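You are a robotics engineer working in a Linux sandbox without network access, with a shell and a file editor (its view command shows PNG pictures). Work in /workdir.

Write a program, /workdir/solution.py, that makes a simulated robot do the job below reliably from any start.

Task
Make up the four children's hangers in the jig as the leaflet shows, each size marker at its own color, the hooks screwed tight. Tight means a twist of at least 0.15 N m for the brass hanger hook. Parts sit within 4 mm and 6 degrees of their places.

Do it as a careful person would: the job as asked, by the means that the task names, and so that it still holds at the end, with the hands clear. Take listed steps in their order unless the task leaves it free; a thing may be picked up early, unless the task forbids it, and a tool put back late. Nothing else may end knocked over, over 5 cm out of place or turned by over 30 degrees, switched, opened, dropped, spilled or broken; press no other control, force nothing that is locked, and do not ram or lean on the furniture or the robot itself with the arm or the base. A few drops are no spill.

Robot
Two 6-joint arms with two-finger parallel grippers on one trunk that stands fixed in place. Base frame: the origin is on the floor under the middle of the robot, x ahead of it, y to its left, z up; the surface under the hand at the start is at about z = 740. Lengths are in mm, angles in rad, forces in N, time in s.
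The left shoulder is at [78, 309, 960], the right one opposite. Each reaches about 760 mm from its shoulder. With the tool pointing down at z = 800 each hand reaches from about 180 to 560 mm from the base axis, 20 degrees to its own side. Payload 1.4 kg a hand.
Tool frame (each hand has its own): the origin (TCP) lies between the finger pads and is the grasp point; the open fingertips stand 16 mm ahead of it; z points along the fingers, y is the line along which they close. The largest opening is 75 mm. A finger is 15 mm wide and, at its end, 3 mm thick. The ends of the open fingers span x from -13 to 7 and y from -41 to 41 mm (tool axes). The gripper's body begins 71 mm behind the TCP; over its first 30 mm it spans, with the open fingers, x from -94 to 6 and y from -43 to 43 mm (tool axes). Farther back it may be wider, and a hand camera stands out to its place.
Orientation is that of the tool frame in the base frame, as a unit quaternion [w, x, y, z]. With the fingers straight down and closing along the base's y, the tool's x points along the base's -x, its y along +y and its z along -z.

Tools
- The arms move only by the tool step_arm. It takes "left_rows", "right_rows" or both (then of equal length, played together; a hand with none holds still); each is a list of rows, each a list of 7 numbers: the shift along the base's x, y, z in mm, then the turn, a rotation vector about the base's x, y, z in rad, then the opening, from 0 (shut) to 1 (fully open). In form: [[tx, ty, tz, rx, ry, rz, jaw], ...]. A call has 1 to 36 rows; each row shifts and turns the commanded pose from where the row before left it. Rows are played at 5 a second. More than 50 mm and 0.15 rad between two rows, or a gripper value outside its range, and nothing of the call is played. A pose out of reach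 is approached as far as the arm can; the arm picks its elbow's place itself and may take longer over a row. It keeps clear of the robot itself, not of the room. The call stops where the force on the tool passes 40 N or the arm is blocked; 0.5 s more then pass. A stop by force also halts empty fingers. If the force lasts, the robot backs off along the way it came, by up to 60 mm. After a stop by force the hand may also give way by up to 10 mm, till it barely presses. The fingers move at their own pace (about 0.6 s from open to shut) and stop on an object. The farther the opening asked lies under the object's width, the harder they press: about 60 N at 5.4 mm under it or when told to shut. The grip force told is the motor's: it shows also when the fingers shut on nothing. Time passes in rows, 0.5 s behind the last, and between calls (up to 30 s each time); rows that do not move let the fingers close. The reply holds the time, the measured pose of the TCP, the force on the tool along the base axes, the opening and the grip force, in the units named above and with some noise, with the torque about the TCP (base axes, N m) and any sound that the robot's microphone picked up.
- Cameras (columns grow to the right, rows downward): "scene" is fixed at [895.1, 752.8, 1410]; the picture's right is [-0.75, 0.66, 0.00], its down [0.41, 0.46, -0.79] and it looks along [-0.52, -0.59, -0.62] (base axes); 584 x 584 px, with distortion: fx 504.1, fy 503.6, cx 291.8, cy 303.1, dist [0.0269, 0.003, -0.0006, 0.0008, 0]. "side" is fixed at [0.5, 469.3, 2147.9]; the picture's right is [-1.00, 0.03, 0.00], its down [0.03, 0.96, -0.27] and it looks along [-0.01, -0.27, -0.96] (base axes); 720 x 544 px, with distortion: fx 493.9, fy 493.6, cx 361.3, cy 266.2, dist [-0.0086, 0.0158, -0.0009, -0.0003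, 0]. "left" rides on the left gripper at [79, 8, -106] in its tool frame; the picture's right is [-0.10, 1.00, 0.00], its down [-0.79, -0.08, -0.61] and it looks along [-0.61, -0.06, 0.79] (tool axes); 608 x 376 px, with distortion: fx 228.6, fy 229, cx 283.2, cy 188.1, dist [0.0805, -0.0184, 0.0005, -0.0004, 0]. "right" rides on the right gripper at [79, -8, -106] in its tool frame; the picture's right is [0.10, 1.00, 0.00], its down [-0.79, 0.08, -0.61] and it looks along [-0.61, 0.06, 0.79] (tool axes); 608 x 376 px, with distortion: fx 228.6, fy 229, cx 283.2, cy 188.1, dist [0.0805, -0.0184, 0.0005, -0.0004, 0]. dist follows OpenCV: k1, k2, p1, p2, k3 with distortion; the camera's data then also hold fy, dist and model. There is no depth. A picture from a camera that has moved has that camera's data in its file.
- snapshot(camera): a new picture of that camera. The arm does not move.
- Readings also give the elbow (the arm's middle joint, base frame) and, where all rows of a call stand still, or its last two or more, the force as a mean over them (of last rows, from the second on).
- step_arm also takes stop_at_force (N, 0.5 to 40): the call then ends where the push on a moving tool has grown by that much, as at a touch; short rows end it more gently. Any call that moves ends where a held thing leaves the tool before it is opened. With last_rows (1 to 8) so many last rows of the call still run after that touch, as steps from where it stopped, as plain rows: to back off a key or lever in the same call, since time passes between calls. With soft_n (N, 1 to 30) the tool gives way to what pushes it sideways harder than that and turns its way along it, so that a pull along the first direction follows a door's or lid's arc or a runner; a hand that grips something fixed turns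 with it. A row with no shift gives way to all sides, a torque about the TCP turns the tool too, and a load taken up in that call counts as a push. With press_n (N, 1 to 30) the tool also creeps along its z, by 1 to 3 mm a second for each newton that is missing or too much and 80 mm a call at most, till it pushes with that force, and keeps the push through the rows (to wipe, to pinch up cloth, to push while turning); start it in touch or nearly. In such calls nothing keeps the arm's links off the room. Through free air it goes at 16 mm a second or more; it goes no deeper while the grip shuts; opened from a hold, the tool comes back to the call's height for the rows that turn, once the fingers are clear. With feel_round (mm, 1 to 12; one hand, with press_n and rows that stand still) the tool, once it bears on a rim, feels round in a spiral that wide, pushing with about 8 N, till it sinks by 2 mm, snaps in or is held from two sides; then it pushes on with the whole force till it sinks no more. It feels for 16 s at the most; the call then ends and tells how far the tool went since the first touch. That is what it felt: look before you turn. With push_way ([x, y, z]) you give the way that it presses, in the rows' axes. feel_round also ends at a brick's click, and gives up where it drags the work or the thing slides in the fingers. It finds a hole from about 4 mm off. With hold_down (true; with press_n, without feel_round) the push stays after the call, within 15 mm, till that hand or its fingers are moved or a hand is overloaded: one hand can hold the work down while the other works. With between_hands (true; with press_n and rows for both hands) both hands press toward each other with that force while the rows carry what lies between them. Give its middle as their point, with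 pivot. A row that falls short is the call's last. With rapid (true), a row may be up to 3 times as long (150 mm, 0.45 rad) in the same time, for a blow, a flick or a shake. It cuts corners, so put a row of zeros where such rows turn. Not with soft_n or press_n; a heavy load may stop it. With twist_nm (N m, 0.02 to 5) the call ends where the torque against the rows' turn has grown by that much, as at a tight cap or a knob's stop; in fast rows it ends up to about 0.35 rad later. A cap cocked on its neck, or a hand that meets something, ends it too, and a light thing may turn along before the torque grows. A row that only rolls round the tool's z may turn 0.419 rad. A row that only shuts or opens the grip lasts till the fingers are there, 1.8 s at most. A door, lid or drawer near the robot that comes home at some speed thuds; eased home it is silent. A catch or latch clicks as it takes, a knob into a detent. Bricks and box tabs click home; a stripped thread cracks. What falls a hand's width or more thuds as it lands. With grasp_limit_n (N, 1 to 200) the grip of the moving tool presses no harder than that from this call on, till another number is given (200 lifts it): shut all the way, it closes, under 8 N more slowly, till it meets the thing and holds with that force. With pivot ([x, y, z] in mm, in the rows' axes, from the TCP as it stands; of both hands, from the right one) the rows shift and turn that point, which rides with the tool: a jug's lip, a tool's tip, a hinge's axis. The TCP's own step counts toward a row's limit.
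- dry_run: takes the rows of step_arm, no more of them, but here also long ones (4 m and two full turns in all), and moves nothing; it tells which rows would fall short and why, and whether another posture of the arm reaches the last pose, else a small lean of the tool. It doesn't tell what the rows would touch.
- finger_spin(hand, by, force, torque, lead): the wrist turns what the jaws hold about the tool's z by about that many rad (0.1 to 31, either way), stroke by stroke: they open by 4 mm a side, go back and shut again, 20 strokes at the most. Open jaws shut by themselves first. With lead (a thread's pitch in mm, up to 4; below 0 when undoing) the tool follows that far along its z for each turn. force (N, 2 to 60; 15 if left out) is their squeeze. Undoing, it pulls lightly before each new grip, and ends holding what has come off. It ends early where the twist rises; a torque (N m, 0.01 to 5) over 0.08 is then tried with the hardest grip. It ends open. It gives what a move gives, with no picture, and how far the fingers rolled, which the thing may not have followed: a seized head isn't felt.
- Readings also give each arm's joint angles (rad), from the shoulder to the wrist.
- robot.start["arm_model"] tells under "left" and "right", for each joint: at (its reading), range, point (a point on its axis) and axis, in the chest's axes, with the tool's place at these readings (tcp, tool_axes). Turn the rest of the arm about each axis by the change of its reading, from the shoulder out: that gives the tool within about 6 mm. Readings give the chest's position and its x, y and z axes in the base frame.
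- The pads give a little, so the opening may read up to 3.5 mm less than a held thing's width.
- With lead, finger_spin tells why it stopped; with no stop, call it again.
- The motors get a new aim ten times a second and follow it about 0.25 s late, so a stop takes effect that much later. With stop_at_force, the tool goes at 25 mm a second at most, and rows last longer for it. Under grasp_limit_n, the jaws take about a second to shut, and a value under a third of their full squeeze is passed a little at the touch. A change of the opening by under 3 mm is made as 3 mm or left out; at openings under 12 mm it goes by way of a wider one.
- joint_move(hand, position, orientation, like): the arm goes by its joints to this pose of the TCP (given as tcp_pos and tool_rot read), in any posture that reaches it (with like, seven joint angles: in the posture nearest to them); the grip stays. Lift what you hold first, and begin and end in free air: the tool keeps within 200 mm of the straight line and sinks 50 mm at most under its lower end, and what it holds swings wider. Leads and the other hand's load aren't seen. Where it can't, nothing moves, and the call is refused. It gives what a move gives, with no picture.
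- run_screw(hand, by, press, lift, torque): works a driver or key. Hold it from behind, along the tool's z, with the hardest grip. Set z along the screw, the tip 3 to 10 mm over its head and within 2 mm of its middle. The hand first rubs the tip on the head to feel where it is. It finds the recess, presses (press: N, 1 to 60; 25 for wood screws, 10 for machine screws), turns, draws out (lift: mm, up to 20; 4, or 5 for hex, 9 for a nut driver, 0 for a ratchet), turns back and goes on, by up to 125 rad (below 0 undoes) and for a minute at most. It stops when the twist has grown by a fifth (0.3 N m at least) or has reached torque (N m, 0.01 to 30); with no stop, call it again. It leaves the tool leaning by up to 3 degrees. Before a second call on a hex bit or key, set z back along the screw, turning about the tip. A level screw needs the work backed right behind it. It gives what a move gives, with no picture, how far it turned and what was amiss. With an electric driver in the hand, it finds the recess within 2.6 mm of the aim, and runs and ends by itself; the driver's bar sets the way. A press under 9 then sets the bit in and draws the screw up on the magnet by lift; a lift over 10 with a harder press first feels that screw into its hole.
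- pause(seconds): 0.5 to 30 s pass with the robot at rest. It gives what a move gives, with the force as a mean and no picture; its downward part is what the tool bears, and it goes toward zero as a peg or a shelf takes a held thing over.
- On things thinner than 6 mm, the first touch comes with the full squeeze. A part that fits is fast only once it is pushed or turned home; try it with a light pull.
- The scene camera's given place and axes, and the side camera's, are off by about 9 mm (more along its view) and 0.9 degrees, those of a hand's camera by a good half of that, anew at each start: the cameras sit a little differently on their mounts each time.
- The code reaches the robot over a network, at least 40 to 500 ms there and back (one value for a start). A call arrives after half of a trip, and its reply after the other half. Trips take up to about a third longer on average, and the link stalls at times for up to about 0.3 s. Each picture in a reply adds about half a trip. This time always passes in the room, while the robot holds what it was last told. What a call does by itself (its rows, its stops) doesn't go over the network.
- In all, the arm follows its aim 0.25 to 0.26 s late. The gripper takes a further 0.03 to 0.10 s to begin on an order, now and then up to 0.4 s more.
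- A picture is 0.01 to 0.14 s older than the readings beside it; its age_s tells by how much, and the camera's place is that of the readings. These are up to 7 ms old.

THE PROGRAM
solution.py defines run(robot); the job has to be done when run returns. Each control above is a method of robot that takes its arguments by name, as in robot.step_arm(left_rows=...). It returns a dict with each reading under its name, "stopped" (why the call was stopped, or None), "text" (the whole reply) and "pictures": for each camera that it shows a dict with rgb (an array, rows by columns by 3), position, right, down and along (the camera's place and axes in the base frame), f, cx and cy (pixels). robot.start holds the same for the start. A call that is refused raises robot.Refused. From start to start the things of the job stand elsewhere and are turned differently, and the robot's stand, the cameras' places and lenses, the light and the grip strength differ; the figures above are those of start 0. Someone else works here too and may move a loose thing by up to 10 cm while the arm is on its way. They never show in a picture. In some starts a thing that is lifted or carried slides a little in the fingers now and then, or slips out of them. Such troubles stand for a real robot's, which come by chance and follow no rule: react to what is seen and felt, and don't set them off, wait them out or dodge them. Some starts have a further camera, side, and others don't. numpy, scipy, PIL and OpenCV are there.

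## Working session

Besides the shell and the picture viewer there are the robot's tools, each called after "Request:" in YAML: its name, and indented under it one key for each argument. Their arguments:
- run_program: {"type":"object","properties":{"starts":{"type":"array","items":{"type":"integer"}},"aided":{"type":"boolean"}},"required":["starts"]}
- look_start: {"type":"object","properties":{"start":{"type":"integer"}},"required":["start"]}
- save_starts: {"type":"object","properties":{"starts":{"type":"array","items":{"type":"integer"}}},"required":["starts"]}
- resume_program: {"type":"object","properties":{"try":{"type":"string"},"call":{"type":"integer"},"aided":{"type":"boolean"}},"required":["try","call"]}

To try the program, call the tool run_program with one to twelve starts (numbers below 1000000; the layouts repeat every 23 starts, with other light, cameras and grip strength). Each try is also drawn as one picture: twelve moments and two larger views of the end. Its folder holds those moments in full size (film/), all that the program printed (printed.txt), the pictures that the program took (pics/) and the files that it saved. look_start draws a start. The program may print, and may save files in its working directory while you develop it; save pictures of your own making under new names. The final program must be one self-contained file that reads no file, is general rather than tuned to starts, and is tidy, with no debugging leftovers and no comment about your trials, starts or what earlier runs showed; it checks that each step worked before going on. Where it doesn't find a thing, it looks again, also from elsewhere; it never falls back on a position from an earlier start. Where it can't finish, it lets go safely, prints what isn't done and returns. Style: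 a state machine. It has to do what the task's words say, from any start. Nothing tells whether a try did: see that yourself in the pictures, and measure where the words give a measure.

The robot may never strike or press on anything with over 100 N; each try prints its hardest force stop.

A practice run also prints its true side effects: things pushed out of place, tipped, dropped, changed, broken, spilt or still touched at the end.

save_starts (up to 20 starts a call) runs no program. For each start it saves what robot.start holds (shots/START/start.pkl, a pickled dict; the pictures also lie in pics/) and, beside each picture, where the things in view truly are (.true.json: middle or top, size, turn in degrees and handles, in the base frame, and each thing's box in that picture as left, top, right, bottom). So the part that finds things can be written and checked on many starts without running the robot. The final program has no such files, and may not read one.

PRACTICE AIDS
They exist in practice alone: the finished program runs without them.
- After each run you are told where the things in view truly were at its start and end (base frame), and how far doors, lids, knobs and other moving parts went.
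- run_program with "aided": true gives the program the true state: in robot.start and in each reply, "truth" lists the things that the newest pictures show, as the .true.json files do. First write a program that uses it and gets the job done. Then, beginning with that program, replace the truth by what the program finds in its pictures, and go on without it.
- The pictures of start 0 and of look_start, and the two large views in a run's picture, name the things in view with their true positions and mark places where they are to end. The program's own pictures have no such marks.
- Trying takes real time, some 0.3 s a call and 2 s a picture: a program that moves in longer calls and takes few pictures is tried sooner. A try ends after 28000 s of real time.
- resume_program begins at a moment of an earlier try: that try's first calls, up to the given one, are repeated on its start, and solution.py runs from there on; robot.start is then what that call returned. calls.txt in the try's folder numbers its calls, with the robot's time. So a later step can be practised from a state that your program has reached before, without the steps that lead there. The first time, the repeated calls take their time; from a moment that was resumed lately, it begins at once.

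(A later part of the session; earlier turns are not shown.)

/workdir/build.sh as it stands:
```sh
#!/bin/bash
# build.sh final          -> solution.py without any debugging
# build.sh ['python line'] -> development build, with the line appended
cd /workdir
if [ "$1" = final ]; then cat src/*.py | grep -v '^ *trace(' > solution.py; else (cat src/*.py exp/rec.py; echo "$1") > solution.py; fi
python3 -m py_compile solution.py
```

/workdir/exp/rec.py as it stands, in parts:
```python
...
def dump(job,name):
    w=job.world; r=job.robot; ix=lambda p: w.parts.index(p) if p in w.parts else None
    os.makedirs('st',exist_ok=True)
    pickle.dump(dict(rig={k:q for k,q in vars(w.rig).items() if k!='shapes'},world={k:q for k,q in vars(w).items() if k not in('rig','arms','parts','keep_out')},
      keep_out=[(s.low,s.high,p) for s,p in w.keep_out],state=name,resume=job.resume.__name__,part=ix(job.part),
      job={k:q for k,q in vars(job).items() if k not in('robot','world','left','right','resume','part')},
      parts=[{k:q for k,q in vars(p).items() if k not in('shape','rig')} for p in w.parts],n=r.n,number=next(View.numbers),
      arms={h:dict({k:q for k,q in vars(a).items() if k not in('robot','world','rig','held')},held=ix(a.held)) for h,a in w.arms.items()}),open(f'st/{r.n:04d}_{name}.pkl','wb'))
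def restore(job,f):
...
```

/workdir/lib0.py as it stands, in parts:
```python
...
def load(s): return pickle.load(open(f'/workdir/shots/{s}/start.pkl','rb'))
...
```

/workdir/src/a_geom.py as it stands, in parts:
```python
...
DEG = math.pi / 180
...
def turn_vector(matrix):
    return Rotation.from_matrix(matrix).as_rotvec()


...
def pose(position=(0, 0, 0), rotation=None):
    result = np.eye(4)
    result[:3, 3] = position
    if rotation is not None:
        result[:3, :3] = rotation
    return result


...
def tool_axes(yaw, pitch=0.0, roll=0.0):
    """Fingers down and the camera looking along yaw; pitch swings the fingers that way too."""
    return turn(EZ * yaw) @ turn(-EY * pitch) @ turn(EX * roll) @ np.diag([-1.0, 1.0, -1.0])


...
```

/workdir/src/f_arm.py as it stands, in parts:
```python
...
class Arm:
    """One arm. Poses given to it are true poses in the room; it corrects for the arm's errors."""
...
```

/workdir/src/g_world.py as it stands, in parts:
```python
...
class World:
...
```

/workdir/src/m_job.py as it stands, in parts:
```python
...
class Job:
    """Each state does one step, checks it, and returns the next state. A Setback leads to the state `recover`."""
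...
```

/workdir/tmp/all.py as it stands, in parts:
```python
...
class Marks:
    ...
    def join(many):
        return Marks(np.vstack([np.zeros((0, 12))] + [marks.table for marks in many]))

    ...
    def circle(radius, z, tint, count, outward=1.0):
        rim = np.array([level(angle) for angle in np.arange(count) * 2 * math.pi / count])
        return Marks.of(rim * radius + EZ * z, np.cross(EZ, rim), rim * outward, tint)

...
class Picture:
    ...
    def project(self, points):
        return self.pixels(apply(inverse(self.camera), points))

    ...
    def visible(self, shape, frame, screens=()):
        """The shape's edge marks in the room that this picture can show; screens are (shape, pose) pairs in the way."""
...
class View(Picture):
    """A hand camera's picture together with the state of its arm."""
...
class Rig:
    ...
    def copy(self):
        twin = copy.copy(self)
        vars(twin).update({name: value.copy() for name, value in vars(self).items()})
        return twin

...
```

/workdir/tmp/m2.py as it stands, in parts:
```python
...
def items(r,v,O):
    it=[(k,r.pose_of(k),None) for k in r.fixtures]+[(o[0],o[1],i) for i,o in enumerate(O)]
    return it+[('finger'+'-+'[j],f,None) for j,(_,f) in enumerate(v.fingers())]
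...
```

Request:
run_program:
  starts: [18,4]

```text
start 18: the program ran to its end; ended at 894 s after 479 calls; force stops 0; side effects: none; picture: runs/018_start18/film.png
truly, at the start (base frame, mm): hanger jig middle [453.0, 272.0, 771.0], turned 95.0 degrees; hanger body middle [447.0, 604.0, 795.0], turned -9.0 degrees; cedar ring middle [400.0, -159.0, 752.0], turned -177.0 degrees; pink size marker middle [410.0, -59.0, 756.0], turned 74.0 degrees; hanger body middle [441.0, 565.0, 795.0], turned -9.0 degrees; cedar ring middle [339.0, -20.0, 752.0], turned 94.0 degrees; yellow size marker middle [285.0, 68.0, 752.0], turned 11.0 degrees; hanger body middle [434.0, 525.0, 795.0], turned -9.0 degrees; cedar ring middle [344.0, -86.0, 752.0], turned 94.0 degrees; green size marker middle [469.0, -197.0, 750.0], turned -175.0 degrees; hanger body middle [428.0, 486.0, 795.0], turned -9.0 degrees; cedar ring middle [337.0, -149.0, 752.0], turned 161.0 degrees; blue size marker middle [407.0, -15.0, 756.0], turned -86.0 degrees; brass hanger hook middle [472.0, 56.0, 788.0], turned 4.0 degrees; brass hanger hook middle [477.0, -9.0, 788.0], turned 4.0 degrees; brass hanger hook middle [482.0, -75.0, 788.0], turned 4.0 degrees
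truly, at the end (base frame, mm): hanger jig middle [452.0, 273.0, 771.0], turned 96.0 degrees; hanger body middle [442.0, 372.0, 803.0], turned 6.0 degrees; cedar ring middle [446.0, 306.0, 823.0], turned -158.0 degrees; pink size marker middle [461.0, 174.0, 835.0], turned 154.0 degrees; hanger body middle [447.0, 306.0, 803.0], turned 6.0 degrees; cedar ring middle [461.0, 175.0, 822.0], turned 153.0 degrees; yellow size marker middle [285.0, 68.0, 752.0], turned 11.0 degrees; hanger body middle [455.0, 241.0, 803.0], turned 6.0 degrees; cedar ring middle [454.0, 240.0, 823.0], turned 144.0 degrees; hanger body middle [461.0, 175.0, 803.0], turned 6.0 degrees; cedar ring middle [442.0, 371.0, 823.0], turned 121.0 degrees; blue size marker middle [407.0, -15.0, 756.0], turned -86.0 degrees; brass hanger hook middle [472.0, 56.0, 788.0], turned 4.0 degrees; brass hanger hook middle [477.0, -10.0, 788.0], turned 4.0 degrees; brass hanger hook middle [482.0, -75.0, 788.0], turned 4.0 degrees; brass hanger hook middle [487.0, -141.0, 788.0], turned 4.0 degrees
Setback: the left hand was stopped on its way.
Setback: the left hand was stopped on its way.
Setback: the left hand was stopped on its way.
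Setback: the left hand was stopped on its way.
Setback: the left hand was stopped on its way.
Setback: the left hand was stopped on its way.
Not done: the size marker at the yellow patch.
Not done: the size marker at the blue patch.
Not done: the size marker at the green patch.
Not done: the hook at the pink patch.
Not done: the hook at the yellow patch.
Not done: the hook at the blue patch.
Not done: the hook at the green patch.

start 4: the program ran to its end; ended at 595 s after 365 calls; force stops 0; side effects: hanger body1 is still touched; picture: runs/018_start4/film.png
truly, at the start (base frame, mm): hanger jig middle [549.0, 104.0, 771.0], turned 4.0 degrees; hanger body middle [520.0, 523.0, 795.0], turned -1.0 degrees; cedar ring middle [468.0, -24.0, 752.0], turned 57.0 degrees; pink size marker middle [423.0, -179.0, 756.0], turned 23.0 degrees; hanger body middle [520.0, 483.0, 795.0], turned -1.0 degrees; cedar ring middle [559.0, -166.0, 752.0], turned 13.0 degrees; yellow size marker middle [517.0, -53.0, 756.0], turned -92.0 degrees; hanger body middle [519.0, 443.0, 795.0], turned -1.0 degrees; cedar ring middle [401.0, -127.0, 750.0], turned -59.0 degrees; green size marker middle [499.0, -280.0, 756.0], turned 150.0 degrees; hanger body middle [518.0, 403.0, 795.0], turned -1.0 degrees; cedar ring middle [442.0, -249.0, 752.0], turned 88.0 degrees; blue size marker middle [457.0, -131.0, 756.0], turned -44.0 degrees; brass hanger hook middle [638.0, -46.0, 748.0], turned -139.0 degrees; brass hanger hook middle [617.0, -155.0, 751.0], turned 38.0 degrees; brass hanger hook middle [588.0, -220.0, 753.0], turned -99.0 degrees
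truly, at the end (base frame, mm): hanger jig middle [377.0, 161.0, 771.0], turned 42.0 degrees; hanger body middle [352.0, 140.0, 803.0], turned -48.0 degrees; cedar ring middle [468.0, -24.0, 752.0], turned 57.0 degrees; pink size marker middle [423.0, -179.0, 756.0], turned 23.0 degrees; hanger body middle [325.0, -85.0, 747.0], turned -22.0 degrees; cedar ring middle [559.0, -166.0, 752.0], turned 13.0 degrees; yellow size marker middle [517.0, -53.0, 756.0], turned -92.0 degrees; hanger body middle [303.0, 95.0, 803.0], turned -48.0 degrees; cedar ring middle [395.0, -128.0, 749.0], turned -61.0 degrees; green size marker middle [499.0, -280.0, 756.0], turned 150.0 degrees; hanger body middle [400.0, 184.0, 803.0], turned -48.0 degrees; cedar ring middle [442.0, -249.0, 752.0], turned 88.0 degrees; blue size marker middle [458.0, -132.0, 756.0], turned -44.0 degrees; brass hanger hook middle [638.0, -46.0, 748.0], turned -139.0 degrees; brass hanger hook middle [617.0, -155.0, 751.0], turned 38.0 degrees; brass hanger hook middle [588.0, -220.0, 753.0], turned -99.0 degrees
Setback: no free way for the left hand.
Setback: no free way for the left hand.
Setback: no free way for the left hand.
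Setback: the body cannot be brought to its place as it is held.
Setback: no free way for the left hand.
Setback: the fingers missed the body.
Not done: the body at the blue patch.
Not done: the ring at the blue patch.
Not done: the ring at the green patch.
Not done: the ring at the yellow patch.
Not done: the ring at the pink patch.
Not done: the size marker at the blue patch.
Not done: the size marker at the green patch.
Not done: the size marker at the yellow patch.
Not done: the size marker at the pink patch.
Not done: the hook at the blue patch.
Not done: the hook at the green patch.
Not done: the hook at the yellow patch.
Not done: the hook at the pink patch.
```

```bash
cd /workdir && cut -c1-260 runs/018_start18/trace.txt | grep -v '  stock\|STATE choose' | head -150
```

```text
   0 STATE survey 0 cpu 1
  72   found ring 0.96 [ 398.4 -158.1 752.6] 0
  72   found ring 0.95 [ 335.5 -148.8 752.6] 0
  72   found ring 0.95 [337.5 -19.1 752.6] 0
  72   found ring 0.93 [342.7 -85. 752.6] 0
  72   found pink 0.96 [409. -57.9 756.1] 0
  72   found yellow 0.95 [283.5 69.3 751.1] 26
  72   found green 0.85 [ 467.6 -196.3 749.5] 90
  72   found blue 0.94 [405.7 -14. 756.1] 0
  72   found hook 0.92 [475.9 -8.8 786.2] 0
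  72   found hook 0.90 [471. 57.4 785.9] 0
  72   found hook 0.90 [ 485.3 -140.3 786.5] 0
  72   found hook 0.80 [480.8 -74.7 785.5] 0
  72 survey (pink yellow green blue) 203.00 ({jig:0.75 rack:0.95} {jig:0.69 rack:0.80} {jig:0.73 rack:0.93 mat:0.52} {jig:0.83 rack:1.00 mat:0.66} {jig:0.77 mat:0.60} {mat:0.70})
  72 body [426. 488. 796.] 0 0.78 | body [434. 529. 795.] 0 0.75 | body [439. 567. 797.] 0 0.76 | body [445. 606. 797.] 1 0.71 | ring [ 398. -158.  753.] 0 0.96 | ring [ 335. -149.  753.] 0 0.95 | ring [338. -19. 753.] 0 0.95 | ring [343. -85. 753.] 0 0.93 | p
  72 STATE place_jig 115 cpu 21
  72 jig at [451.6 274. 95.4] [2.2] to ([440. 280. 95.4] [0.]) edge 203.00
  82   drag 1 [-9.9 3.8 -0.2 0.1 2.1 -0.2] [0. 0. 2. 0. 0. 0.] [ 6.1 -6.1 0. ] [ 0.9 0.3 -0.2]
  83   drag 2 [-9.5 3. 0. 0.5 2.3 -0.3] [-4.4 1.7 1.9 0. 1. -0.1] [ 7.5 -6.4 1.2] [ 1.1 0.4 -0.1]
  84   drag 3 [-9.2 2.8 0.2 0.5 2.3 -0.2] [-8.7 3. 1.9 0.2 2. -0.2] [ 7.8 -6.2 3.3] [ 0.8 0.4 -0.1]
  85   drag 4 [-9. 2.5 0.2 0.6 2.3 -0.2] [-12.8 4.3 2. 0.5 3. -0.3] [ 8.2 -7.4 1.9] [ 1. 0.5 -0.1]
  86   drag 5 [-8.5 2.6 0.4 0.5 2.1 -0.2] [-16.9 5.4 2.1 0.7 4.1 -0.4] [ 9.2 -6.2 2.8] [ 0.8 0.4 -0.1]
  87   drag 6 [-8.1 2.4 0.6 0.5 1.9 -0.1] [-20.7 6.5 2.3 1. 5. -0.4] [ 2.9 -7. 1.6] [ 0.7 -0.1 -0.1]
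  88   drag 7 [-7.1 1.2 0.5 0.5 1.8 -0.2] [-24.3 7.6 2.6 1.2 5.9 -0.5] [ 8.2 -7.2 1.6] [ 0.8 0. -0.2]
  89   drag 8 [-6.8 1.4 0.8 0.5 1.6 -0.2] [-27.5 8.1 2.8 1.5 6.7 -0.5] [ 4. -7.8 1.8] [ 0.8 -0.5 -0.2]
  90   drag 9 [-6.3 0.9 0.7 0.5 1.8 -0.3] [-30.6 8.7 3.2 1.7 7.4 -0.6] [10.5 -7.3 4.1] [ 0.7 0.1 -0.1]
  91   drag 10 [-6.2 1.1 0.9 0.4 1.5 -0.3] [-33.4 9.1 3.5 1.9 8.2 -0.7] [ 5.8 -7.7 2.5] [ 0.7 -0.4 -0.2]
  94 STATE place_jig 168 cpu 22
 100 jig seen ({jig:0.70 rack:1.00 mat:0.55} {jig:0.62 rack:0.79} {jig:0.77 mat:0.94}) [-0.8 1. 0. 0. 0. 0. ]
 100 jig at [450.4 275.3 95.6] [1.9] to None edge 203.00
 100 == body 0 1
 100 STATE fetch 181 cpu 23
 104 pick left body [425.6 488.2 796.7] 0 0.00 [-0. 0. -1.] 28.00
 107   again body 0.75 [ 0.2 -0.1 -0. ] {jig:0.79 rack:1.00}
 116   grasp body [ 0.4 -0.9 -0.1] 10.30 [2.5 1.2 0.5]
 118   load body 10.30 ((0.81 [ 1.6 1.3 -0. -1.3 1.3 -0.6]) (0.66 [-8.9 1.7 3.1 -1.9 -8.6 -1.8])) 2
 118 STATE mount 212 cpu 24
 120   load body 10.30 ((0.69 [ 0.9 0.4 0. -0.6 0.6 -0. ]) (0.81 [-3.9 -1.4 0.9 0.7 -4.9 0.3])) 2
 131   seated [-0.6 0.7 2.1] [-2.1 -0.1 4.1]
 133 STATE check 236 cpu 24
 139   hanger 0 0.84 moved [ 0.4 -1.1 -1.9] off [-0.1 -0.4 0.3 -0.1 0.1 0.2]
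 139 == body 1 1
 139 STATE fetch 249 cpu 25
 143 pick left body [432.4 528.1 797.8] 1 0.00 [-0. 0. -1.] 28.00
 146   again body 0.72 [ 0. 0.1 -0. ] {jig:0.77 rack:0.95}
 154   grasp body [ 0.1 0. -0.3] 10.30 [ 0.9 0.8 -0.5]
 156   load body 10.30 ((0.70 [-0.8 0.1 0. -0.5 -0.6 -0.2]) (0.89 [-0.9 -0.5 4.1 -0.4 -0.4 0. ])) 2
 156 STATE mount 281 cpu 26
 158   load body 10.30 ((0.77 [ 0.3 0.1 0.1 -0.2 0.3 -0. ]) (0.89 [ 0. 0.3 4.5 -0.7 1.4 -0.1])) 2
 167   seated [ 0.2 0.3 -0.5] [ 0. -0.5 1. ]
 169 STATE check 302 cpu 26
 175   hanger 1 0.82 moved [ 0.2 -1. 0.8] off [ 0.3 -0.7 0.3 0.2 0.2 0.3]
 175 == body 2 1
 175 STATE fetch 315 cpu 27
 179 pick left body [439.2 567.5 798.3] 1 0.00 [-0. 0. -1.] 28.00
 182   again body 0.80 [ 0. -0.1 -0. ] {jig:0.76 rack:0.97}
 190   grasp body [ 0.3 -1.1 0.5] 10.30 [2.7 0.6 0.1]
 192   load body 10.30 ((0.60 [ 0.2 -0.1 0.1 -0.1 0.2 -0.3]) (0.87 [ 0.8 -0.3 5.3 -0.4 1. 0. ])) 2
 192 STATE mount 346 cpu 28
 194   load body 10.30 ((0.82 [-0.5 -0.2 0. 0.2 -0.3 0.4]) (0.66 [ 3.4 0.1 3.2 -0.3 5.1 0.6])) 2
 204   seated [ 0.2 0.2 -0.4] [-0.4 -0.2 0.3]
 206 STATE check 367 cpu 28
 212   hanger 2 0.71 moved [-1.6 -0.9 1.4] off [-1.6 -0.5 1.1 0.4 -0.7 -0.2]
 212 == body 3 1
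 212 STATE fetch 379 cpu 28
 216 pick left body [444.9 606.7 797.3] 1 1.00 [ 0.1 -0. -1. ] 28.00
 219   again body 0.80 [0.4 0.2 0. ] {jig:0.67 rack:0.95}
 225   grasp body [ 0.3 0.5 -0.5] 10.30 [-1.2 -0.8 -0.7]
 227   load body 10.30 ((0.54 [-0.5 -0. 0.1 -0.2 -0.5 -0.5]) (0.67 [-1.7 0.1 4.5 -0.9 -2.1 -0.3])) 2
 227 STATE mount 409 cpu 29
 229   load body 10.30 ((0.73 [-0. -0.2 0.1 0.2 0. 0.2]) (0.75 [-0.5 -0.2 3.4 -0.1 -1.1 0.3])) 2
 236   seated [0.6 0.3 0.1] [-0.1 -0.8 0. ]
 238 STATE check 426 cpu 29
 244   hanger 3 0.81 moved [-1.5 -0.8 0.8] off [-0.9 -0.4 0.8 0.7 -0.2 -0.1]
 244 == ring 0 1
 244 STATE fetch 439 cpu 30
 248 pick left ring [337.4 -18.8 752.6] 0 0.00 [ 0. 0. -1.] 52.00
 251   again ring 0.91 [ 0.4 0.1 -0. ] {mat:0.67}
 259   grasp ring [0.2 0.2 0.3] 33.80 [-1.5 1. 0.5]
 261   load ring 33.80 ((0.77 [-0.7 -0. -0.2 0. -0.3 0. ]) (0.81 [ 0.2 0. -1.6 0.7 0.6 -0. ])) 2
 261 STATE mount 470 cpu 31
 263   load ring 33.70 ((0.83 [ 0.1 0.1 -0. 0.1 -0.4 0. ]) (0.81 [-0.1 0.1 0.3 0.6 -1.5 0. ])) 2
 263   hanger 0 0.72 moved [-0.1 0.1 -0. ] off [-0.2 -0.4 0.3 -0.1 0.1 0. ]
 270   hop [0 0] 2.22 2.89 [-1.4 0. ] [ 3.3 -1.3 7.4]
 278   hop [2. 0.] 2.13 2.91 [-1.6 1.3] [ 4.9 -2. 8.8]
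 286   hop [-2. 0.] 3.29 6.76 [ 1.7 -1.4] [ 0. -0.1 0.4]
 287   down [ 1.8 -1.1 -31.4] [-0.2 -0.3 2. ]
 289 STATE check 509 cpu 31
 293   on stud ring 0.78 [ 1.1 -0.7 -0.3]
 293   hanger 0 0.77 moved [ 1.2 -0.4 0.3] off [ 1. -0.9 0.6 0.2 0.4 0.1]
 293   on stud ring 0.79 [ 0.2 -0.4 -0.7]
 293 == ring 1 1
 293 STATE fetch 518 cpu 32
 297 pick left ring [342.2 -84. 752.6] 0 0.00 [ 0. 0. -1.] 52.00
 300   again ring 0.92 [ 0.1 0.7 -0. ] {mat:0.51}
 308   grasp ring [ 0.3 -0.4 -0.1] 34.60 [ 2.6 -4. 0.7]
 310   load ring 34.40 ((0.89 [ 0.6 0.2 0. 0.1 0.1 -0. ]) (0.86 [ 0.8 0.2 -0.2 0.5 0.7 0. ])) 2
 310 STATE mount 547 cpu 34
 312   load ring 34.40 ((0.79 [ 0.1 -0.1 -0.1 0.1 0.5 -0. ]) (0.82 [ 1.1 -0.1 -1.7 0.6 2.6 -0. ])) 2
 312   hanger 1 0.63 moved [0. 0.1 0. ] off [ 0.3 -0.6 0.3 0.2 0.2 0.2]
 317   hop [0 0] 2.03 5.51 [0.2 0.4] [-0.9 0.7 0.3]
 318   down [ -0.1 0.4 -31. ] [ 0.7 -0.4 -0.1]
 320 STATE check 565 cpu 34
 324   on stud ring 0.77 [-0.3 0.1 0.1]
 324   hanger 1 0.79 moved [-0.5 0.1 0.2] off [-0.1 -0.4 0.5 0.1 0. 0.1]
 324   on stud ring 0.77 [ 0. -0. -0.1]
 324 == ring 3 1
 324 STATE fetch 574 cpu 35
 328 pick left ring [ 334.7 -147.5 752.6] 0 0.00 [ 0. 0. -1.] 52.00
 331   again ring 0.81 [0.2 1. 0. ] {mat:0.83}
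 339   grasp ring [-0.3 0.2 -0.2] 34.20 [-2.3 4. 0. ]
 341   load ring 34.20 ((0.85 [ 1.1 0. -0. 0. -0.1 0. ]) (0.88 [ 1.6 0.1 -0.7 0.1 0.6 -0. ])) 2
 341 STATE mount 608 cpu 36
 343   load ring 34.20 ((0.66 [ 0.2 0.1 -0. -0. -0. -0. ]) (0.70 [ 1.3 0.1 -1.8 -0.7 3.8 0.1])) 2
 343   hanger 3 0.87 moved [-0. -0.1 0. ] off [-0.9 -0.4 0.8 0.5 -0.2 0.1]
 349   hop [0 0] 2.27 2.96 [-0.7 -0.1] [2.2 0.1 7.1]
 357   hop [2. 0.] 2.63 3.11 [-2.4 -0.4] [4.2 0.4 9. ]
 365   hop [-2. 0.] 3.19 6.97 [1.5 0.2] [-0.6 0.3 1.6]
 366   down [ 1.3 -0. -31.7] [-0.4 1.4 0.5]
 368 STATE check 652 cpu 37
 372   on stud ring 0.78 [ 0.2 -0.5 -0.3]
 372   hanger 3 0.82 moved [ 0.3 -0.5 -0.1] off [-0.6 -1. 0.7 0.8 -0.2 0.4]
 372   on stud ring 0.78 [ 0. -0.1 -0.1]
 372 == ring 2 1
 372 STATE fetch 661 cpu 37
 376 pick left ring [ 397.9 -156.6 752.6] 0 4.80 [ 0.5 -0.1 -0.9] 52.00
 380   again ring 0.72 [ 1.2 0.3 -0.1] {mat:0.47}
 384   grasp ring [-0.3 0.2 0.4] 34.70 [ 0.2 -1.7 2.2]
 386   load ring 34.70 ((1.00 [ 0.3 0.1 0.1 0.1 0.7 -0.1]) (1.00 [-0. 0.1 0.6 0.3 0.7 -0.2])) 2
 386 STATE mount 692 cpu 39
 388   load ring 34.70 ((0.91 [ 0. 0. 0. 0. 0.1 -0. ]) (0.92 [-0. 0. 0. 0.1 0.1 -0.1])) 2
 388   hanger 2 0.61 moved [-0. 0.1 0. ] off [-1.6 -0.4 1.1 0.3 -0.7 -0.3]
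 395   hop [0 0] 3.93 6.89 [0.5 0.5] [0.2 0.1 1.1]
 396   down [ 0.3 1.2 -32.1] [0. 1.3 0.4]
 398 STATE check 715 cpu 40
 402   on stud ring 0.80 [-1.2 0.5 -0.1]
 402   hanger 2 0.82 moved [-1.5 0.4 0. ] off [-3.1 0.1 1.1 -0.2 -1. 0.3]
 402   on stud ring 0.87 [-0. 0.2 -0.1]
 402 == pink 0 1
 402 STATE fetch 724 cpu 40
 406   found pink 0.89 [407.9 -56.4 756.1] 0
 406 == pink 0 2
 406 STATE fetch 734 cpu 41
 411   found hook 0.81 [475.6 -6. 785.1] 1
 411 pick left pink [408.7 -55.9 756.1] 0 0.00 [ 0. 0. -1.] 36.80
 414   again pink 0.81 [-0.1 0.3 -0. ] {mat:0.56}
 419   grasp pink [-0.3 0.4 -0. ] 20.00 [ 0.8 -1.2 1.1]
 421   load pink 20.00 ((0.93 [ 0.9 0.2 0.2 0.1 -0.4 0. ]) (0.96 [ 0.1 0.2 1.4 0.3 -0.2 -0. ])) 2
 421 STATE mount 765 cpu 43
 423   load pink 20.00 ((0.60 [0. 0. 0.1 0. 0.6 0. ]) (0.69 [-0.3 0.2 1. -1.1 2.7 0.1])) 2
```

```bash
cd /workdir && cut -c1-240 runs/018_start18/trace.txt | grep -v 'STATE choose' | awk '$1>=402' | grep -v 'stock .* 0\.[6-9]' | head -70; echo; cut -c1-240 runs/018_start4/trace.txt | grep -v '  stock\|STATE choose\|  found' | head -130
```

```text
 402   on stud ring 0.80 [-1.2 0.5 -0.1]
 402   hanger 2 0.82 moved [-1.5 0.4 0. ] off [-3.1 0.1 1.1 -0.2 -1. 0.3]
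 402   on stud ring 0.87 [-0. 0.2 -0.1]
 402 == pink 0 1
 402 STATE fetch 724 cpu 40
 406   stock pink 0.15 [412.2 -62.4 748.3] [ 0.4 1.3 -0.1] 70
 406   found pink 0.89 [407.9 -56.4 756.1] 0
 406 == pink 0 2
 406 STATE fetch 734 cpu 41
 411   found hook 0.81 [475.6 -6. 785.1] 1
 411 pick left pink [408.7 -55.9 756.1] 0 0.00 [ 0. 0. -1.] 36.80
 414   again pink 0.81 [-0.1 0.3 -0. ] {mat:0.56}
 419   grasp pink [-0.3 0.4 -0. ] 20.00 [ 0.8 -1.2 1.1]
 421   load pink 20.00 ((0.93 [ 0.9 0.2 0.2 0.1 -0.4 0. ]) (0.96 [ 0.1 0.2 1.4 0.3 -0.2 -0. ])) 2
 421 STATE mount 765 cpu 43
 423   load pink 20.00 ((0.60 [0. 0. 0.1 0. 0.6 0. ]) (0.69 [-0.3 0.2 1. -1.1 2.7 0.1])) 2
 423   hanger 0 0.68 moved [-0.5 0.5 -0. ] off [ 0.5 -0.3 0.5 0.3 0.2 -0.2]
 430   hop [0 0] 2.82 6.91 [-0.4 -0.1] [0.8 0.1 0.8]
 431   down [ -1.1 -1.2 -22.7] [-0.2 0.4 0. ]
 433 STATE check 786 cpu 43
 437   on stud pink 0.72 [-0.2 -0.7 -0.3]
 437   hanger 0 0.68 moved [-0.2 -0.4 0. ] off [ 0.3 -0.7 0.5 0.1 0.2 0.2]
 437   on stud pink 0.73 [ 0. -0.3 -0.4]
 437 == yellow 1 1
 437 STATE fetch 795 cpu 44
 441 pick left yellow [282.9 70.7 750.7] 27 0.00 [ 0.5 0. -0.9] 36.80
 443   stopped left fell short
 443 SETBACK the left hand was stopped on its way (pick travel)
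 443 STATE recover 812 cpu 45
 446 == yellow 1 2
 446 STATE fetch 815 cpu 45
 450 pick left yellow [282.8 70.8 750.8] 28 0.00 [ 0.5 -0. -0.9] 36.80
 451   stopped left fell short
 451 SETBACK the left hand was stopped on its way (pick travel)
 451 STATE recover 829 cpu 46
 453 == yellow 1 3
 453 STATE fetch 831 cpu 47
 457 pick left yellow [282.8 70.8 751. ] 28 0.00 [ 0.5 0. -0.9] 36.80
 458   stopped left fell short
 458 SETBACK the left hand was stopped on its way (pick travel)
 458 STATE recover 845 cpu 48
 460 == yellow 1 4
 460 STATE fetch 847 cpu 48
 464 pick left yellow [282.8 70.7 750.6] 28 0.00 [ 0.5 -0. -0.9] 36.80
 465   stopped left fell short
 465 SETBACK the left hand was stopped on its way (pick travel)
 465 STATE recover 862 cpu 49
 467 == yellow 1 5
 467 STATE fetch 864 cpu 49
 471 pick left yellow [283. 70.5 750.4] 27 0.00 [ 0.5 0. -0.9] 36.80
 472   stopped left fell short
 472 SETBACK the left hand was stopped on its way (pick travel)
 472 STATE recover 878 cpu 50
 474 == yellow 1 6
 474 STATE fetch 880 cpu 50
 478 pick left yellow [282.7 70.7 750.9] 27 0.00 [ 0.5 -0. -0.9] 36.80
 479   stopped left fell short
 479 SETBACK the left hand was stopped on its way (pick travel)
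 479 STATE recover 894 cpu 52
 479 END 894 cpu 52

   0 STATE survey 0 cpu 1
  72 survey (pink yellow green blue) 305.00 ({jig:0.58 rack:0.96} {rack:0.97} {jig:0.79 rack:0.92 mat:0.73} {jig:0.80 rack:0.92 mat:0.71} {jig:0.84 rack:1.00 mat:0.68} {jig:0.82 mat:0.70})
  72 body [519. 402. 796.] 0 0.89 | body [520. 442. 796.] 0 0.91 | body [521. 482. 796.] 0 0.94 | body [522. 522. 798.] 0 0.87 | ring [468. -26. 753.] 0 0.94 | ring [ 559. -168.  753.] 0 0.94 | ring [ 401. -130.  749.] 19 0.93 | ring [ 442.
  72 STATE place_jig 95 cpu 17
  72 jig at [549.9 102. 3.9] [465.9] to ([384. 160. 41.4] [0.]) edge 305.00
  85   drag 1 [-9.2 2.6 0.2 1. 1.6 2. ] [0. 0. 2. 0. 0. 0.] [ 9. -0.7 -0.7] [ 0. 0.8 -0. ]
  86   drag 2 [-12.7 3.7 0.3 1.1 2.4 1.6] [-4.1 1.2 2.1 0.4 0.7 0.9] [ 8.6 -1.1 -0.4] [-0.1 0.4 -0.2]
  87   drag 3 [-7.3 3.3 0.5 1. 1.9 -0. ] [-9.9 2.8 2.2 0.9 1.8 1.6] [ 1. 4.2 -5. ] [-0.2 0.6 0. ]
  88   drag 4 [-4.7 3.6 -0.2 1. 1.4 0.1] [-13.2 4.3 2.4 1.4 2.7 1.6] [ 9.7 -0.4 -2. ] [-0.3 0.6 0. ]
  89   drag 5 [-7.1 3.6 -0.3 0.9 1.2 0.5] [-15.3 5.9 2.4 1.9 3.3 1.6] [11.2 -1. -0.3] [-0.3 0.7 -0. ]
  90   drag 6 [-7. 2.6 0.2 0.7 1.6 0.1] [-18.5 7.5 2.2 2.3 3.9 1.9] [10.2 0.2 -0.9] [-0.5 0.4 0. ]
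  91   drag 7 [-1.6 1.7 0.6 0.5 0.2 -0.4] [-21.6 8.7 2.3 2.6 4.6 2. ] [7.3 1.4 0.5] [-0.5 0.4 0.1]
  92   drag 8 [-3.9 2.2 0.7 0.6 0.9 0.5] [-22.4 9.5 2.6 2.8 4.7 1.8] [ 9.1 -0.5 0.1] [-0.4 0.4 0. ]
  93   drag 9 [-3.4 1.3 1.3 0.4 0.6 0.3] [-24.1 10.5 2.9 3.1 5.1 2. ] [ 8. -0.5 -0.8] [-0.5 0.4 -0. ]
  94   drag 10 [-0.4 0.6 1.1 0.2 0.1 -0.5] [-25.6 11.1 3.5 3.3 5.4 2.1] [9.2 0.4 0. ] [-0.6 0.3 0.1]
  95   drag 11 [ 2.9 -0.4 1.4 -0.2 -0.2 -0.4] [-25.8 11.3 4. 3.4 5.4 1.9] [ 6.2 -1.8 -3.8] [-0.2 0. -0.1]
  96   drag 12 [ 0.8 -0.1 1.5 -0.5 -0.1 0.3] [-24.5 11.2 4.6 3.3 5.3 1.7] [ 6.4 -1.8 -3.8] [-0.1 0.1 -0.1]
  97   drag 13 [ 5.3 -3. 0.5 -0.7 -1.3 0.4] [-24.2 11.1 5.3 3.1 5.3 1.9] [ 1.9 -1.1 -8.3] [ 0.1 -0.3 -0.3]
  98   drag 14 [ 5.9 -2.6 0.3 -0.7 -1.3 0.3] [-21.8 9.8 5.5 2.7 4.7 2.1] [ 0.6 -0.6 -8.8] [ 0. -0.1 -0.3]
  99   drag 15 [ 6.2 -2.3 -0.2 -0.7 -1.2 -0.1] [-19.1 8.6 5.6 2.4 4.1 2.2] [ 3.1 -2.4 -7.8] [ 0.3 -0.1 -0.3]
 100   drag 16 [ 6.6 -2.6 -0.5 -0.6 -1.1 -0.3] [-16.4 7.5 5.5 2.1 3.6 2.1] [ 2.6 -2.1 -8.2] [ 0.1 -0.1 -0.2]
 101   drag 17 [ 6.1 -2.2 -0.6 -0.4 -1.4 -0.6] [-13.4 6.3 5.3 1.8 3.1 2. ] [-2. -1. -7.7] [ 0.3 -0.1 -0.2]
 102   drag 18 [ 6.2 -1.8 -0.6 -0.5 -1.3 -0.4] [-10.7 5.3 5.1 1.6 2.4 1.7] [-0.4 1.1 -7.9] [ 0.2 0.1 -0.1]
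 103   drag 19 [ 5.5 -1.3 -1.2 -0.4 -1.4 -0.6] [-7.9 4.5 4.8 1.4 1.9 1.5] [-0.7 -1.1 -6.6] [ 0.2 -0.2 -0.1]
 106 STATE place_jig 156 cpu 18
 112 jig seen ({jig:0.53 rack:0.97 mat:0.80} {jig:0.68 mat:0.94} {jig:0.59 rack:0.98 mat:0.75}) [-0.7 0.7 0. 0. 0. 0.1]
 112 jig at [376.9 161.3 42.1] [0.2] to None edge 305.00
 112 == body 0 1
 112 STATE fetch 169 cpu 19
 116 pick left body [518.9 402.2 797.5] 1 0.00 [-0. 0. -1.] 28.00
 117 SETBACK no free way for the left hand (pick travel)
 117 STATE recover 180 cpu 21
 120 == body 0 2
 120 STATE fetch 185 cpu 21
 124 pick left body [518.8 402.2 797.5] 1 0.00 [-0. 0. -1.] 28.00
 124 SETBACK no free way for the left hand (pick travel)
 124 STATE recover 191 cpu 24
 125 == body 0 3
 125 STATE fetch 191 cpu 24
 129 pick left body [518.6 402.2 797.9] 1 0.00 [-0. 0. -1.] 28.00
 129 SETBACK no free way for the left hand (pick travel)
 129 STATE recover 200 cpu 26
 131 == body 0 4
 131 STATE fetch 204 cpu 26
 135 pick left body [519.8 443. 797.5] 0 1.00 [ 0.1 0. -1. ] 28.00
 137   again body 0.82 [-0.1 0. -0. ] {jig:0.86 rack:0.98}
 141   grasp body [-0.1 -0.3 0.4] 10.30 [1.3 0.6 1.2]
 143   load body 10.30 ((0.57 [ 0. -0.4 0. 0.1 -0. -0.5]) (0.86 [-1.7 -0.7 4.1 -0. -1.2 -0.5])) 2
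 143 STATE mount 223 cpu 27
 145   load body 10.30 ((0.79 [-0.2 -0.6 0.1 0.6 -0.1 0.1]) (0.86 [-1.3 -0.7 2.5 0.5 -0.6 0.1])) 2
 154   seated [-0.2 -0.4 -0.5] [-0.3 -0.8 2.4]
 156 STATE check 243 cpu 27
 162   hanger 0 0.90 moved [-0.5 1.8 1.5] off [-1.6 0.3 1. -0.1 -0.2 -0. ]
 162 == body 1 1
 162 STATE fetch 254 cpu 28
 168 pick left body [520.5 482.8 797.8] 1 1.00 [ 0.1 0. -1. ] 28.00
 171   again body 0.75 [-0.2 0. -0. ] {rack:0.96}
 180   grasp body [ 0.6 -0.3 0.7] 10.30 [ 0.7 0. -0.3]
 182   load body 10.30 ((0.86 [ 0.1 0.7 -0. -0.8 0. -0.1]) (0.68 [-1.7 -0.3 3.5 -0.3 -1. -0.3])) 2
 182 STATE mount 286 cpu 28
 184   load body 10.30 ((0.84 [-0.1 0.1 -0.1 -0.2 -0.1 0.2]) (0.92 [ 0. 0.4 -2.8 -0.3 1. 0.1])) 2
 194   seated [ 0. -0.4 1.5] [ 2.3 -1.4 10.6]
 196 STATE check 306 cpu 29
 202   hanger 1 0.87 moved [ 1.6 -1.3 0.1] off [ 2.1 0.1 1.5 -0.1 1. 0.2]
 202 == body 1 2
 202 STATE fetch 318 cpu 29
 206 pick left body [354.8 137.2 802.8] 1 0.00 [-0. 0. -1.] 28.00
 209   again body 0.66 [ 0. -0.2 0. ] {jig:0.60}
 217   grasp body [ 0. 0.3 -1.7] 10.30 [-1. 0.8 -0.2]
 219   load body 10.30 ((0.70 [ 0.8 0.6 -0. -0.5 0.6 -0.5]) (0.83 [ 7.3 -0.3 -3.4 0.4 7.4 0.4])) 2
 219 STATE mount 342 cpu 30
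 219 SETBACK the body cannot be brought to its place as it is held (seat_body hold_over)
 219 STATE recover 342 cpu 30
 220 set down body [349.5 -55.8 803.8] [ 0.1 -0. -1. ] 1
 222   load body 10.30 ((0.98 [-0.6 -0.1 0.1 0.1 -0.5 -0.2]) (0.93 [-1.6 0. 0.5 0. -2.4 -0.4])) 2
 232 == body 1 3
 232 STATE fetch 360 cpu 31
 236 == body 1 4
 236 STATE fetch 367 cpu 31
 241 == body 1 5
 241 STATE fetch 381 cpu 32
 245 pick left body [521.7 522.3 798.4] 1 2.00 [ 0.3 0. -1. ] 28.00
 248   again body 0.83 [ 0.1 0.6 -0. ] {rack:1.00}
 254   grasp body [ 0.1 0.2 -0.1] 10.30 [0.3 0.8 1.1]
 256   load body 10.30 ((0.76 [ 0.4 0.4 -0.1 -0.5 0.3 0.3]) (0.65 [ 1.1 -0.2 3.4 0.1 -1.4 -0.6])) 2
 256 STATE mount 407 cpu 33
 259   load body 10.30 ((0.81 [ 0.1 0. -0. -0.1 0.1 -0.1]) (0.79 [-0.9 0.8 -3.3 -0.5 1.8 0.1])) 2
 268   seated [-0.6 0.3 1.5] [-0.8 -0.4 14.9]
 270 STATE check 429 cpu 33
 276   hanger 1 0.89 moved [ 0.3 -0.1 -0.4] off [-0.2 0.1 1.1 -0.1 -0. 0.2]
 276 == body 2 1
 276 STATE fetch 441 cpu 34
 280 pick left body [517.9 402.5 796.9] 1 0.00 [-0. 0. -1.] 28.00
 281 SETBACK no free way for the left hand (pick travel)
 281 STATE recover 451 cpu 36
 283 == body 2 2
 283 STATE fetch 454 cpu 36
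 287 pick left body [517.6 403. 796.2] 1 0.00 [-0. 0. -1.] 28.00
 289   again body 0.89 [0.4 0. 0. ] {jig:0.78 rack:0.84}
 298   grasp body [-0. -0.3 -1.5] 10.30 [-2.5 -0.3 0.3]
 300   load body 10.30 ((0.85 [ 1.2 0.8 0. -0.7 0.9 -0.4]) (0.81 [ 1.5 -0.8 4.6 0.2 2. -0.1])) 2
 300 STATE mount 480 cpu 37
 302   load body 10.30 ((0.97 [ 0.9 0.6 -0. -0.6 0.6 -0.2]) (0.83 [-3.4 0.4 -3.9 -0.1 -4. -0.4])) 2
 312   seated [-0.9 1.6 1.6] [-0.1 0.1 3.7]
 314 STATE check 498 cpu 37
 320   hanger 2 0.88 moved [-0.9 -0.4 -0.7] off [-1.7 -0.6 0.9 0.2 -0.7 -0.1]
 320 == body 3 1
 320 STATE seek 509 cpu 38
 345 == body 3 2
 345 STATE fetch 559 cpu 42
 350 == body 3 3
 350 STATE fetch 574 cpu 42
 354 pick right body [324.8 -86. 754.3] 82 0.00 [ 0. -0.1 -1. ] 42.00
 357   again body 0.65 [-1. 0.4 -0. ] {jig:0.76 mat:0.81}
 365   grasp body [ 0. -0.1 -0.3] 28.10 [-0.2 -0.8 2.2]
 365 SETBACK the fingers missed the body (pick grasp)
 365 STATE recover 595 cpu 44
 365 END 595 cpu 44
```

View /workdir/runs/018_start4/film.png

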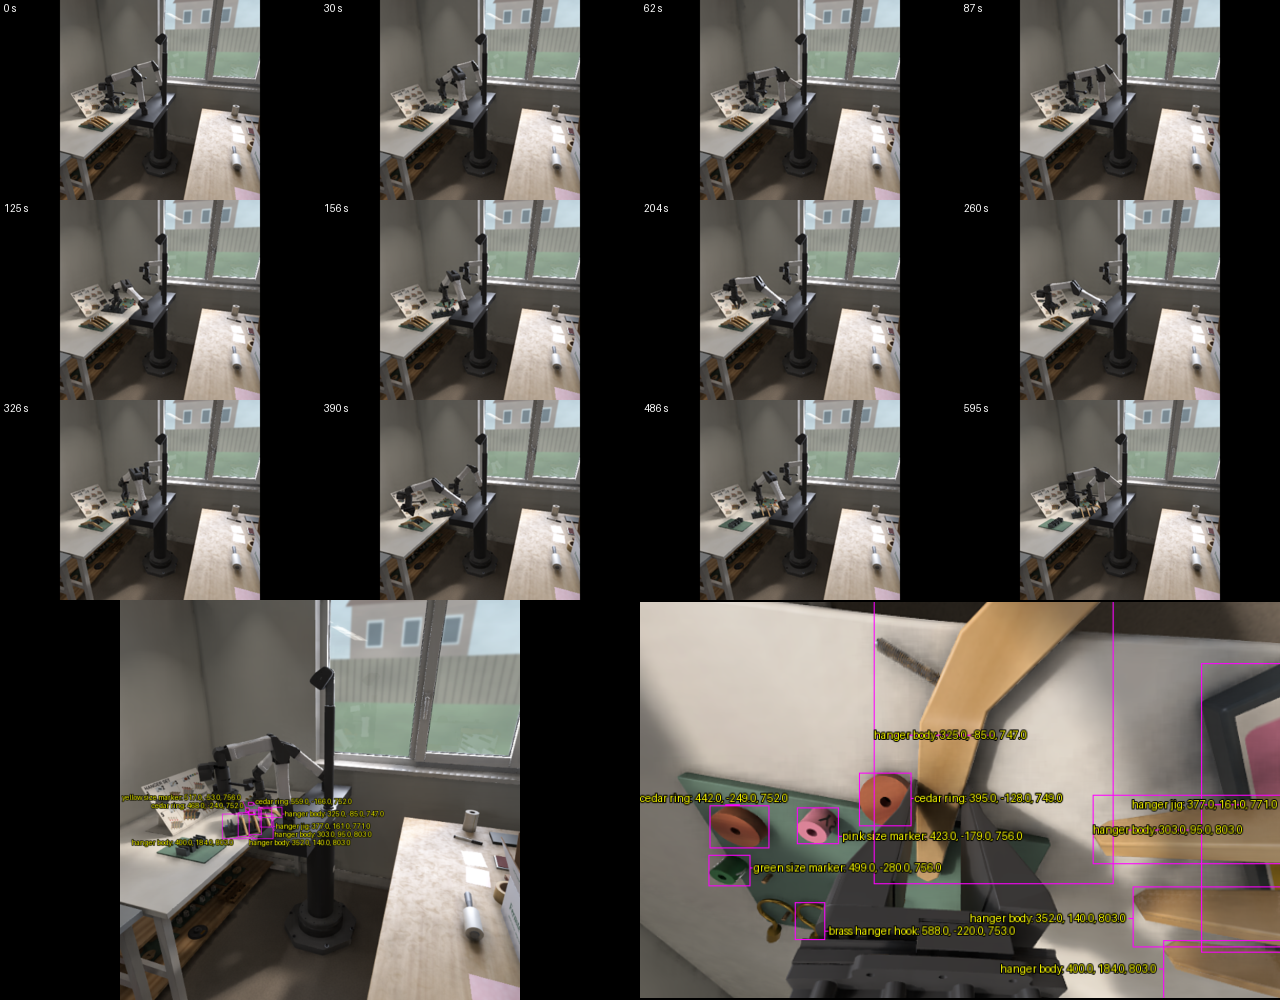

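```bash
cd /workdir && cat > dev.py <<'E'
import sys,os,time,types; sys.path[:0]=['/workdir']
from lib0 import *
_src=''.join(open(f).read() for f in sorted(glob.glob('/workdir/src/*.py'))+['/workdir/exp/rec.py'])
open('/workdir/tmp/all.py','w').write(_src)
exec(compile(_src,'/workdir/tmp/all.py','exec'))
def trace(*a): print(' '.join(map(fmt,a))[:260])
def draw(p,px,fx=2,g=.8,col=(0,0,255)):
    im=cv2.resize((255*(p.rgb[:,:,::-1]/255.)**g).astype(np.uint8),None,fx=fx,fy=fx,interpolation=cv2.INTER_CUBIC)
    for u in px: cv2.circle(im,tuple(np.round(((u+.5)*fx-.5)*16).astype(int)),12,col,-1,shift=4)
    return im
def rundir(run): return glob.glob(f'/workdir/runs/{run}*')[0]
_logs={}
def log(run):
    if run not in _logs: _logs[run]={e['n'] if e['call']!='start' else 0:e for e in pickle.load(open(rundir(run)+'/log.pkl','rb'))}
    return _logs[run]
def reading(run,n):
    L=log(run)
    while n not in L or 'left_opening' not in L[n]: n-=1
    return L[n]
def view(run,n,load=None):
    e=log(run)[n]; h=e['kw']['camera']; d=dict(e['pictures'][h])
    f=[f for f in glob.glob(rundir(run)+f'/pics/*{n}_{h}.png') if int(os.path.basename(f).split('_')[0])==n][0]
    d['rgb']=cv2.imread(f)[:,:,::-1].copy(); v=View(d,h,reading(run,n)[h+'_opening'],load); v.n=n; return v
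def snaps(run,a=0,b=1e9): return [n for n,e in log(run).items() if e['call']=='snapshot' and a<=n<=b]
class Dummy:
    class Refused(Exception): pass
def job_at(run,n,name='*'):
    f=max((f for f in glob.glob(rundir(run)+f'/st/*_{name}.pkl') if int(os.path.basename(f)[:4])<=n),key=lambda f:(os.path.basename(f)[:4],os.path.getmtime(f)))
    r=Dummy(); r.start=reading(run,int(os.path.basename(f)[:4])); j=Job(r); restore(j,f); return j
def overlay(v,solids,screens=(),fx=2): return draw(v,np.vstack([np.zeros((0,2))]+[v.project(v.visible(*s,screens).at) for s in solids]),fx)
def crop(im,v,p,r=70,fx=2):
    u=((v.project(np.array(p))+.5)*fx).astype(int); im=cv2.copyMakeBorder(im,*[r*fx]*4,0); return im[u[1]:u[1]+2*r*fx,u[0]:u[0]+2*r*fx]
E
cat > tmp/a1.py <<'E'
from dev import *
for n in (443,451): print(log('018_start18')[n]['text'][:900]); print(len(log('018_start18')[n]['kw']['left_rows']))
j=job_at('018_start18',443); print(j.left.command)
E
OMP_NUM_THREADS=1 python3 -c "exec(open('tmp/a1.py').read())"; grep 'stock' runs/018_start18/trace.txt | awk '$4<0.7' | cut -c1-120; python3 - <<'E'
import pickle
s=pickle.load(open('/workdir/shots/18/start.pkl','rb')); print([k for k in s]); print(s['text'][:1500] if 'text' in s else '')
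E
```

```text
t: 811.6
left_tcp_pos: [275.0, 60.1, 800.3]
left_tool_rot: [0.209, 0.15, 0.966, 0.025]
left_ft_force: [-0.6, 1.2, 0.7]
left_moment: [-0.01, 0.0, -0.01]
left_opening: 37.1
left_grip_force: 0.0
left_joint angles: [0.935, 0.326, 0.0, 2.224, 0.318, 1.899, 0.581]
left_elbow: [122.0, 215.8, 1210.1]
left hand out of reach, approached as far as the arm can: row 19 (row 19: the arm would meet the robot's body; short by 2.0 mm and 0.052 rad)
right_tcp_pos: [231.0, -278.7, 1000.1]
right_tool_rot: [0.002, 0.015, 1.0, -0.002]
right_ft_force: [1.0, 0.4, 0.9]
right_moment: [0.0, -0.01, 0.03]
right_opening: 0.0
right_grip_force: 9.8
right_joint angles: [0.096, -0.213, 0.0, 1.934, 1.417, 1.574, 0.126]
right_elbow: [24.1, -303.0, 1218.1]
left joints allow a turn about the tool's z of: [1.745, 0.0]
chest position: [-0.1, -0.0, 960.0]
chest axes: [[1.0, 0.0, 0.0], [0.0, 1.0, 0.0], [0.0, 0.0, 1.0]]
20
t: 829.2
left_tcp_pos: [275.5, 67.0, 800.9]
left_tool_rot: [0.211, 0.079, 0.974, 0.0]
left_ft_force: [1.3, -1.0, -0.1]
left_moment: [0.02, 0.05, -0.02]
left_opening: 37.1
left_grip_force: 0.0
left_joint angles: [0.899, 0.283, 0.0, 2.281, 0.278, 1.878, 0.691]
left_elbow: [118.1, 227.0, 1213.9]
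left hand out of reach, approached as far as the arm can: row 21 (row 21: the arm would meet the robot's body; short by 2.0 mm and 0.052 rad)
right_tcp_pos: [231.2, -279.1, 1000.6]
right_tool_rot: [0.003, 0.018, 1.0, -0.002]
right_ft_force: [1.6, -0.2, 1.1]
right_moment: [-0.03, 0.0, -0.01]
right_opening: 16.0
right_grip_force: 0.1
right_joint angles: [0.093, -0.215, 0.0, 1.934, 1.419, 1.574, 0.127]
right_elbow: [24.1, -303.0, 1218.1]
left joints allow a turn about the tool's z of: [1.92, -1.396]
chest position: [-0.1, -0.0, 960.0]
chest axes: [[1.0, 0.0, 0.0], [0.0, 1.0, 0.0], [0.0, 0.0, 1.0]]
23
[[ -0.9   0.3   0.4 275. ]
 [  0.3   1.   -0.   60.1]
 [ -0.4   0.1  -0.9 800.3]
 [  0.    0.    0.    1. ]]
 406   stock pink 0.15 [412.2 -62.4 748.3] [ 0.4 1.3 -0.1] 70
 411   stock hook 0.29 [475.1 -7.3 786.2] [ 0.4 0.7 -1. ] 1
['stopped', 'text', 't', 'left_tcp_pos', 'left_tool_rot', 'left_ft_force', 'left_moment', 'left_opening', 'left_grip_force', 'left_joint angles', 'left_elbow', 'right_tcp_pos', 'right_tool_rot', 'right_ft_force', 'right_moment', 'right_opening', 'right_grip_force', 'right_joint angles', 'right_elbow', 'chest position', 'chest axes', 'pictures', 'arm_model']
t: 0.0
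left_tcp_pos: [283.7, 176.1, 1031.0]
left_tool_rot: [-0.001, 0.001, 1.0, -0.001]
left_ft_force: [-1.1, 0.1, -0.7]
left_moment: [0.04, 0.03, 0.03]
left_opening: 75.1
left_grip_force: 0.2
left_joint angles: [0.433, 0.105, 0.0, 1.511, 1.525, 1.567, 0.431]
left_elbow: [103.0, 280.0, 1223.0]
right_tcp_pos: [318.8, -102.2, 970.3]
right_tool_rot: [0.002, -0.002, 1.0, 0.0]
right_ft_force: [0.3, -0.6, -0.3]
right_moment: [0.0, -0.01, 0.05]
right_opening: 75.1
right_grip_force: 0.3
right_joint angles: [0.579, 0.342, 0.0, 1.461, 1.337, 1.573, 0.578]
right_elbow: [151.0, -240.1, 1209.1]
chest position: [-0.1, -0.0, 960.0]
chest axes: [[1.0, 0.0004, 0.0], [-0.0004, 1.0, 0.0], [0.0, 0.0, 1.0]]
```

```bash
cd /workdir && cat > exp/probe.py <<'E'
def run(robot):
    import re
    w=World(); arm=Arm(robot,'left',w); out=[]
    for yaw,pitch,roll in [(0,0,0),(0,20,0),(0,40,0),(-45,20,0),(-90,0,0),(-90,25,0),(0,0,25),(-45,-15,0),(40,20,0)]:
      for y in (-40,100,300,480):
        for z in (750,790,830,880,940):
            T=pose((400,y,z),tool_axes(yaw*DEG,pitch*DEG,roll*DEG))
            rows=[[*map(float,T[:3,3]-arm.read[:3,3]),*map(float,turn_vector(T[:3,:3]@arm.read[:3,:3].T)),0.5]]+[[-8.,0,0,0,0,0,.5]]*35
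            r=robot.dry_run(left_rows=rows); out.append((T,r['text']))
    pickle.dump(out,open('probe.pkl','wb')); print(out[25][1][:1500])
E
./build.sh "$(cat exp/probe.py)"
```

```text
(no output)
```

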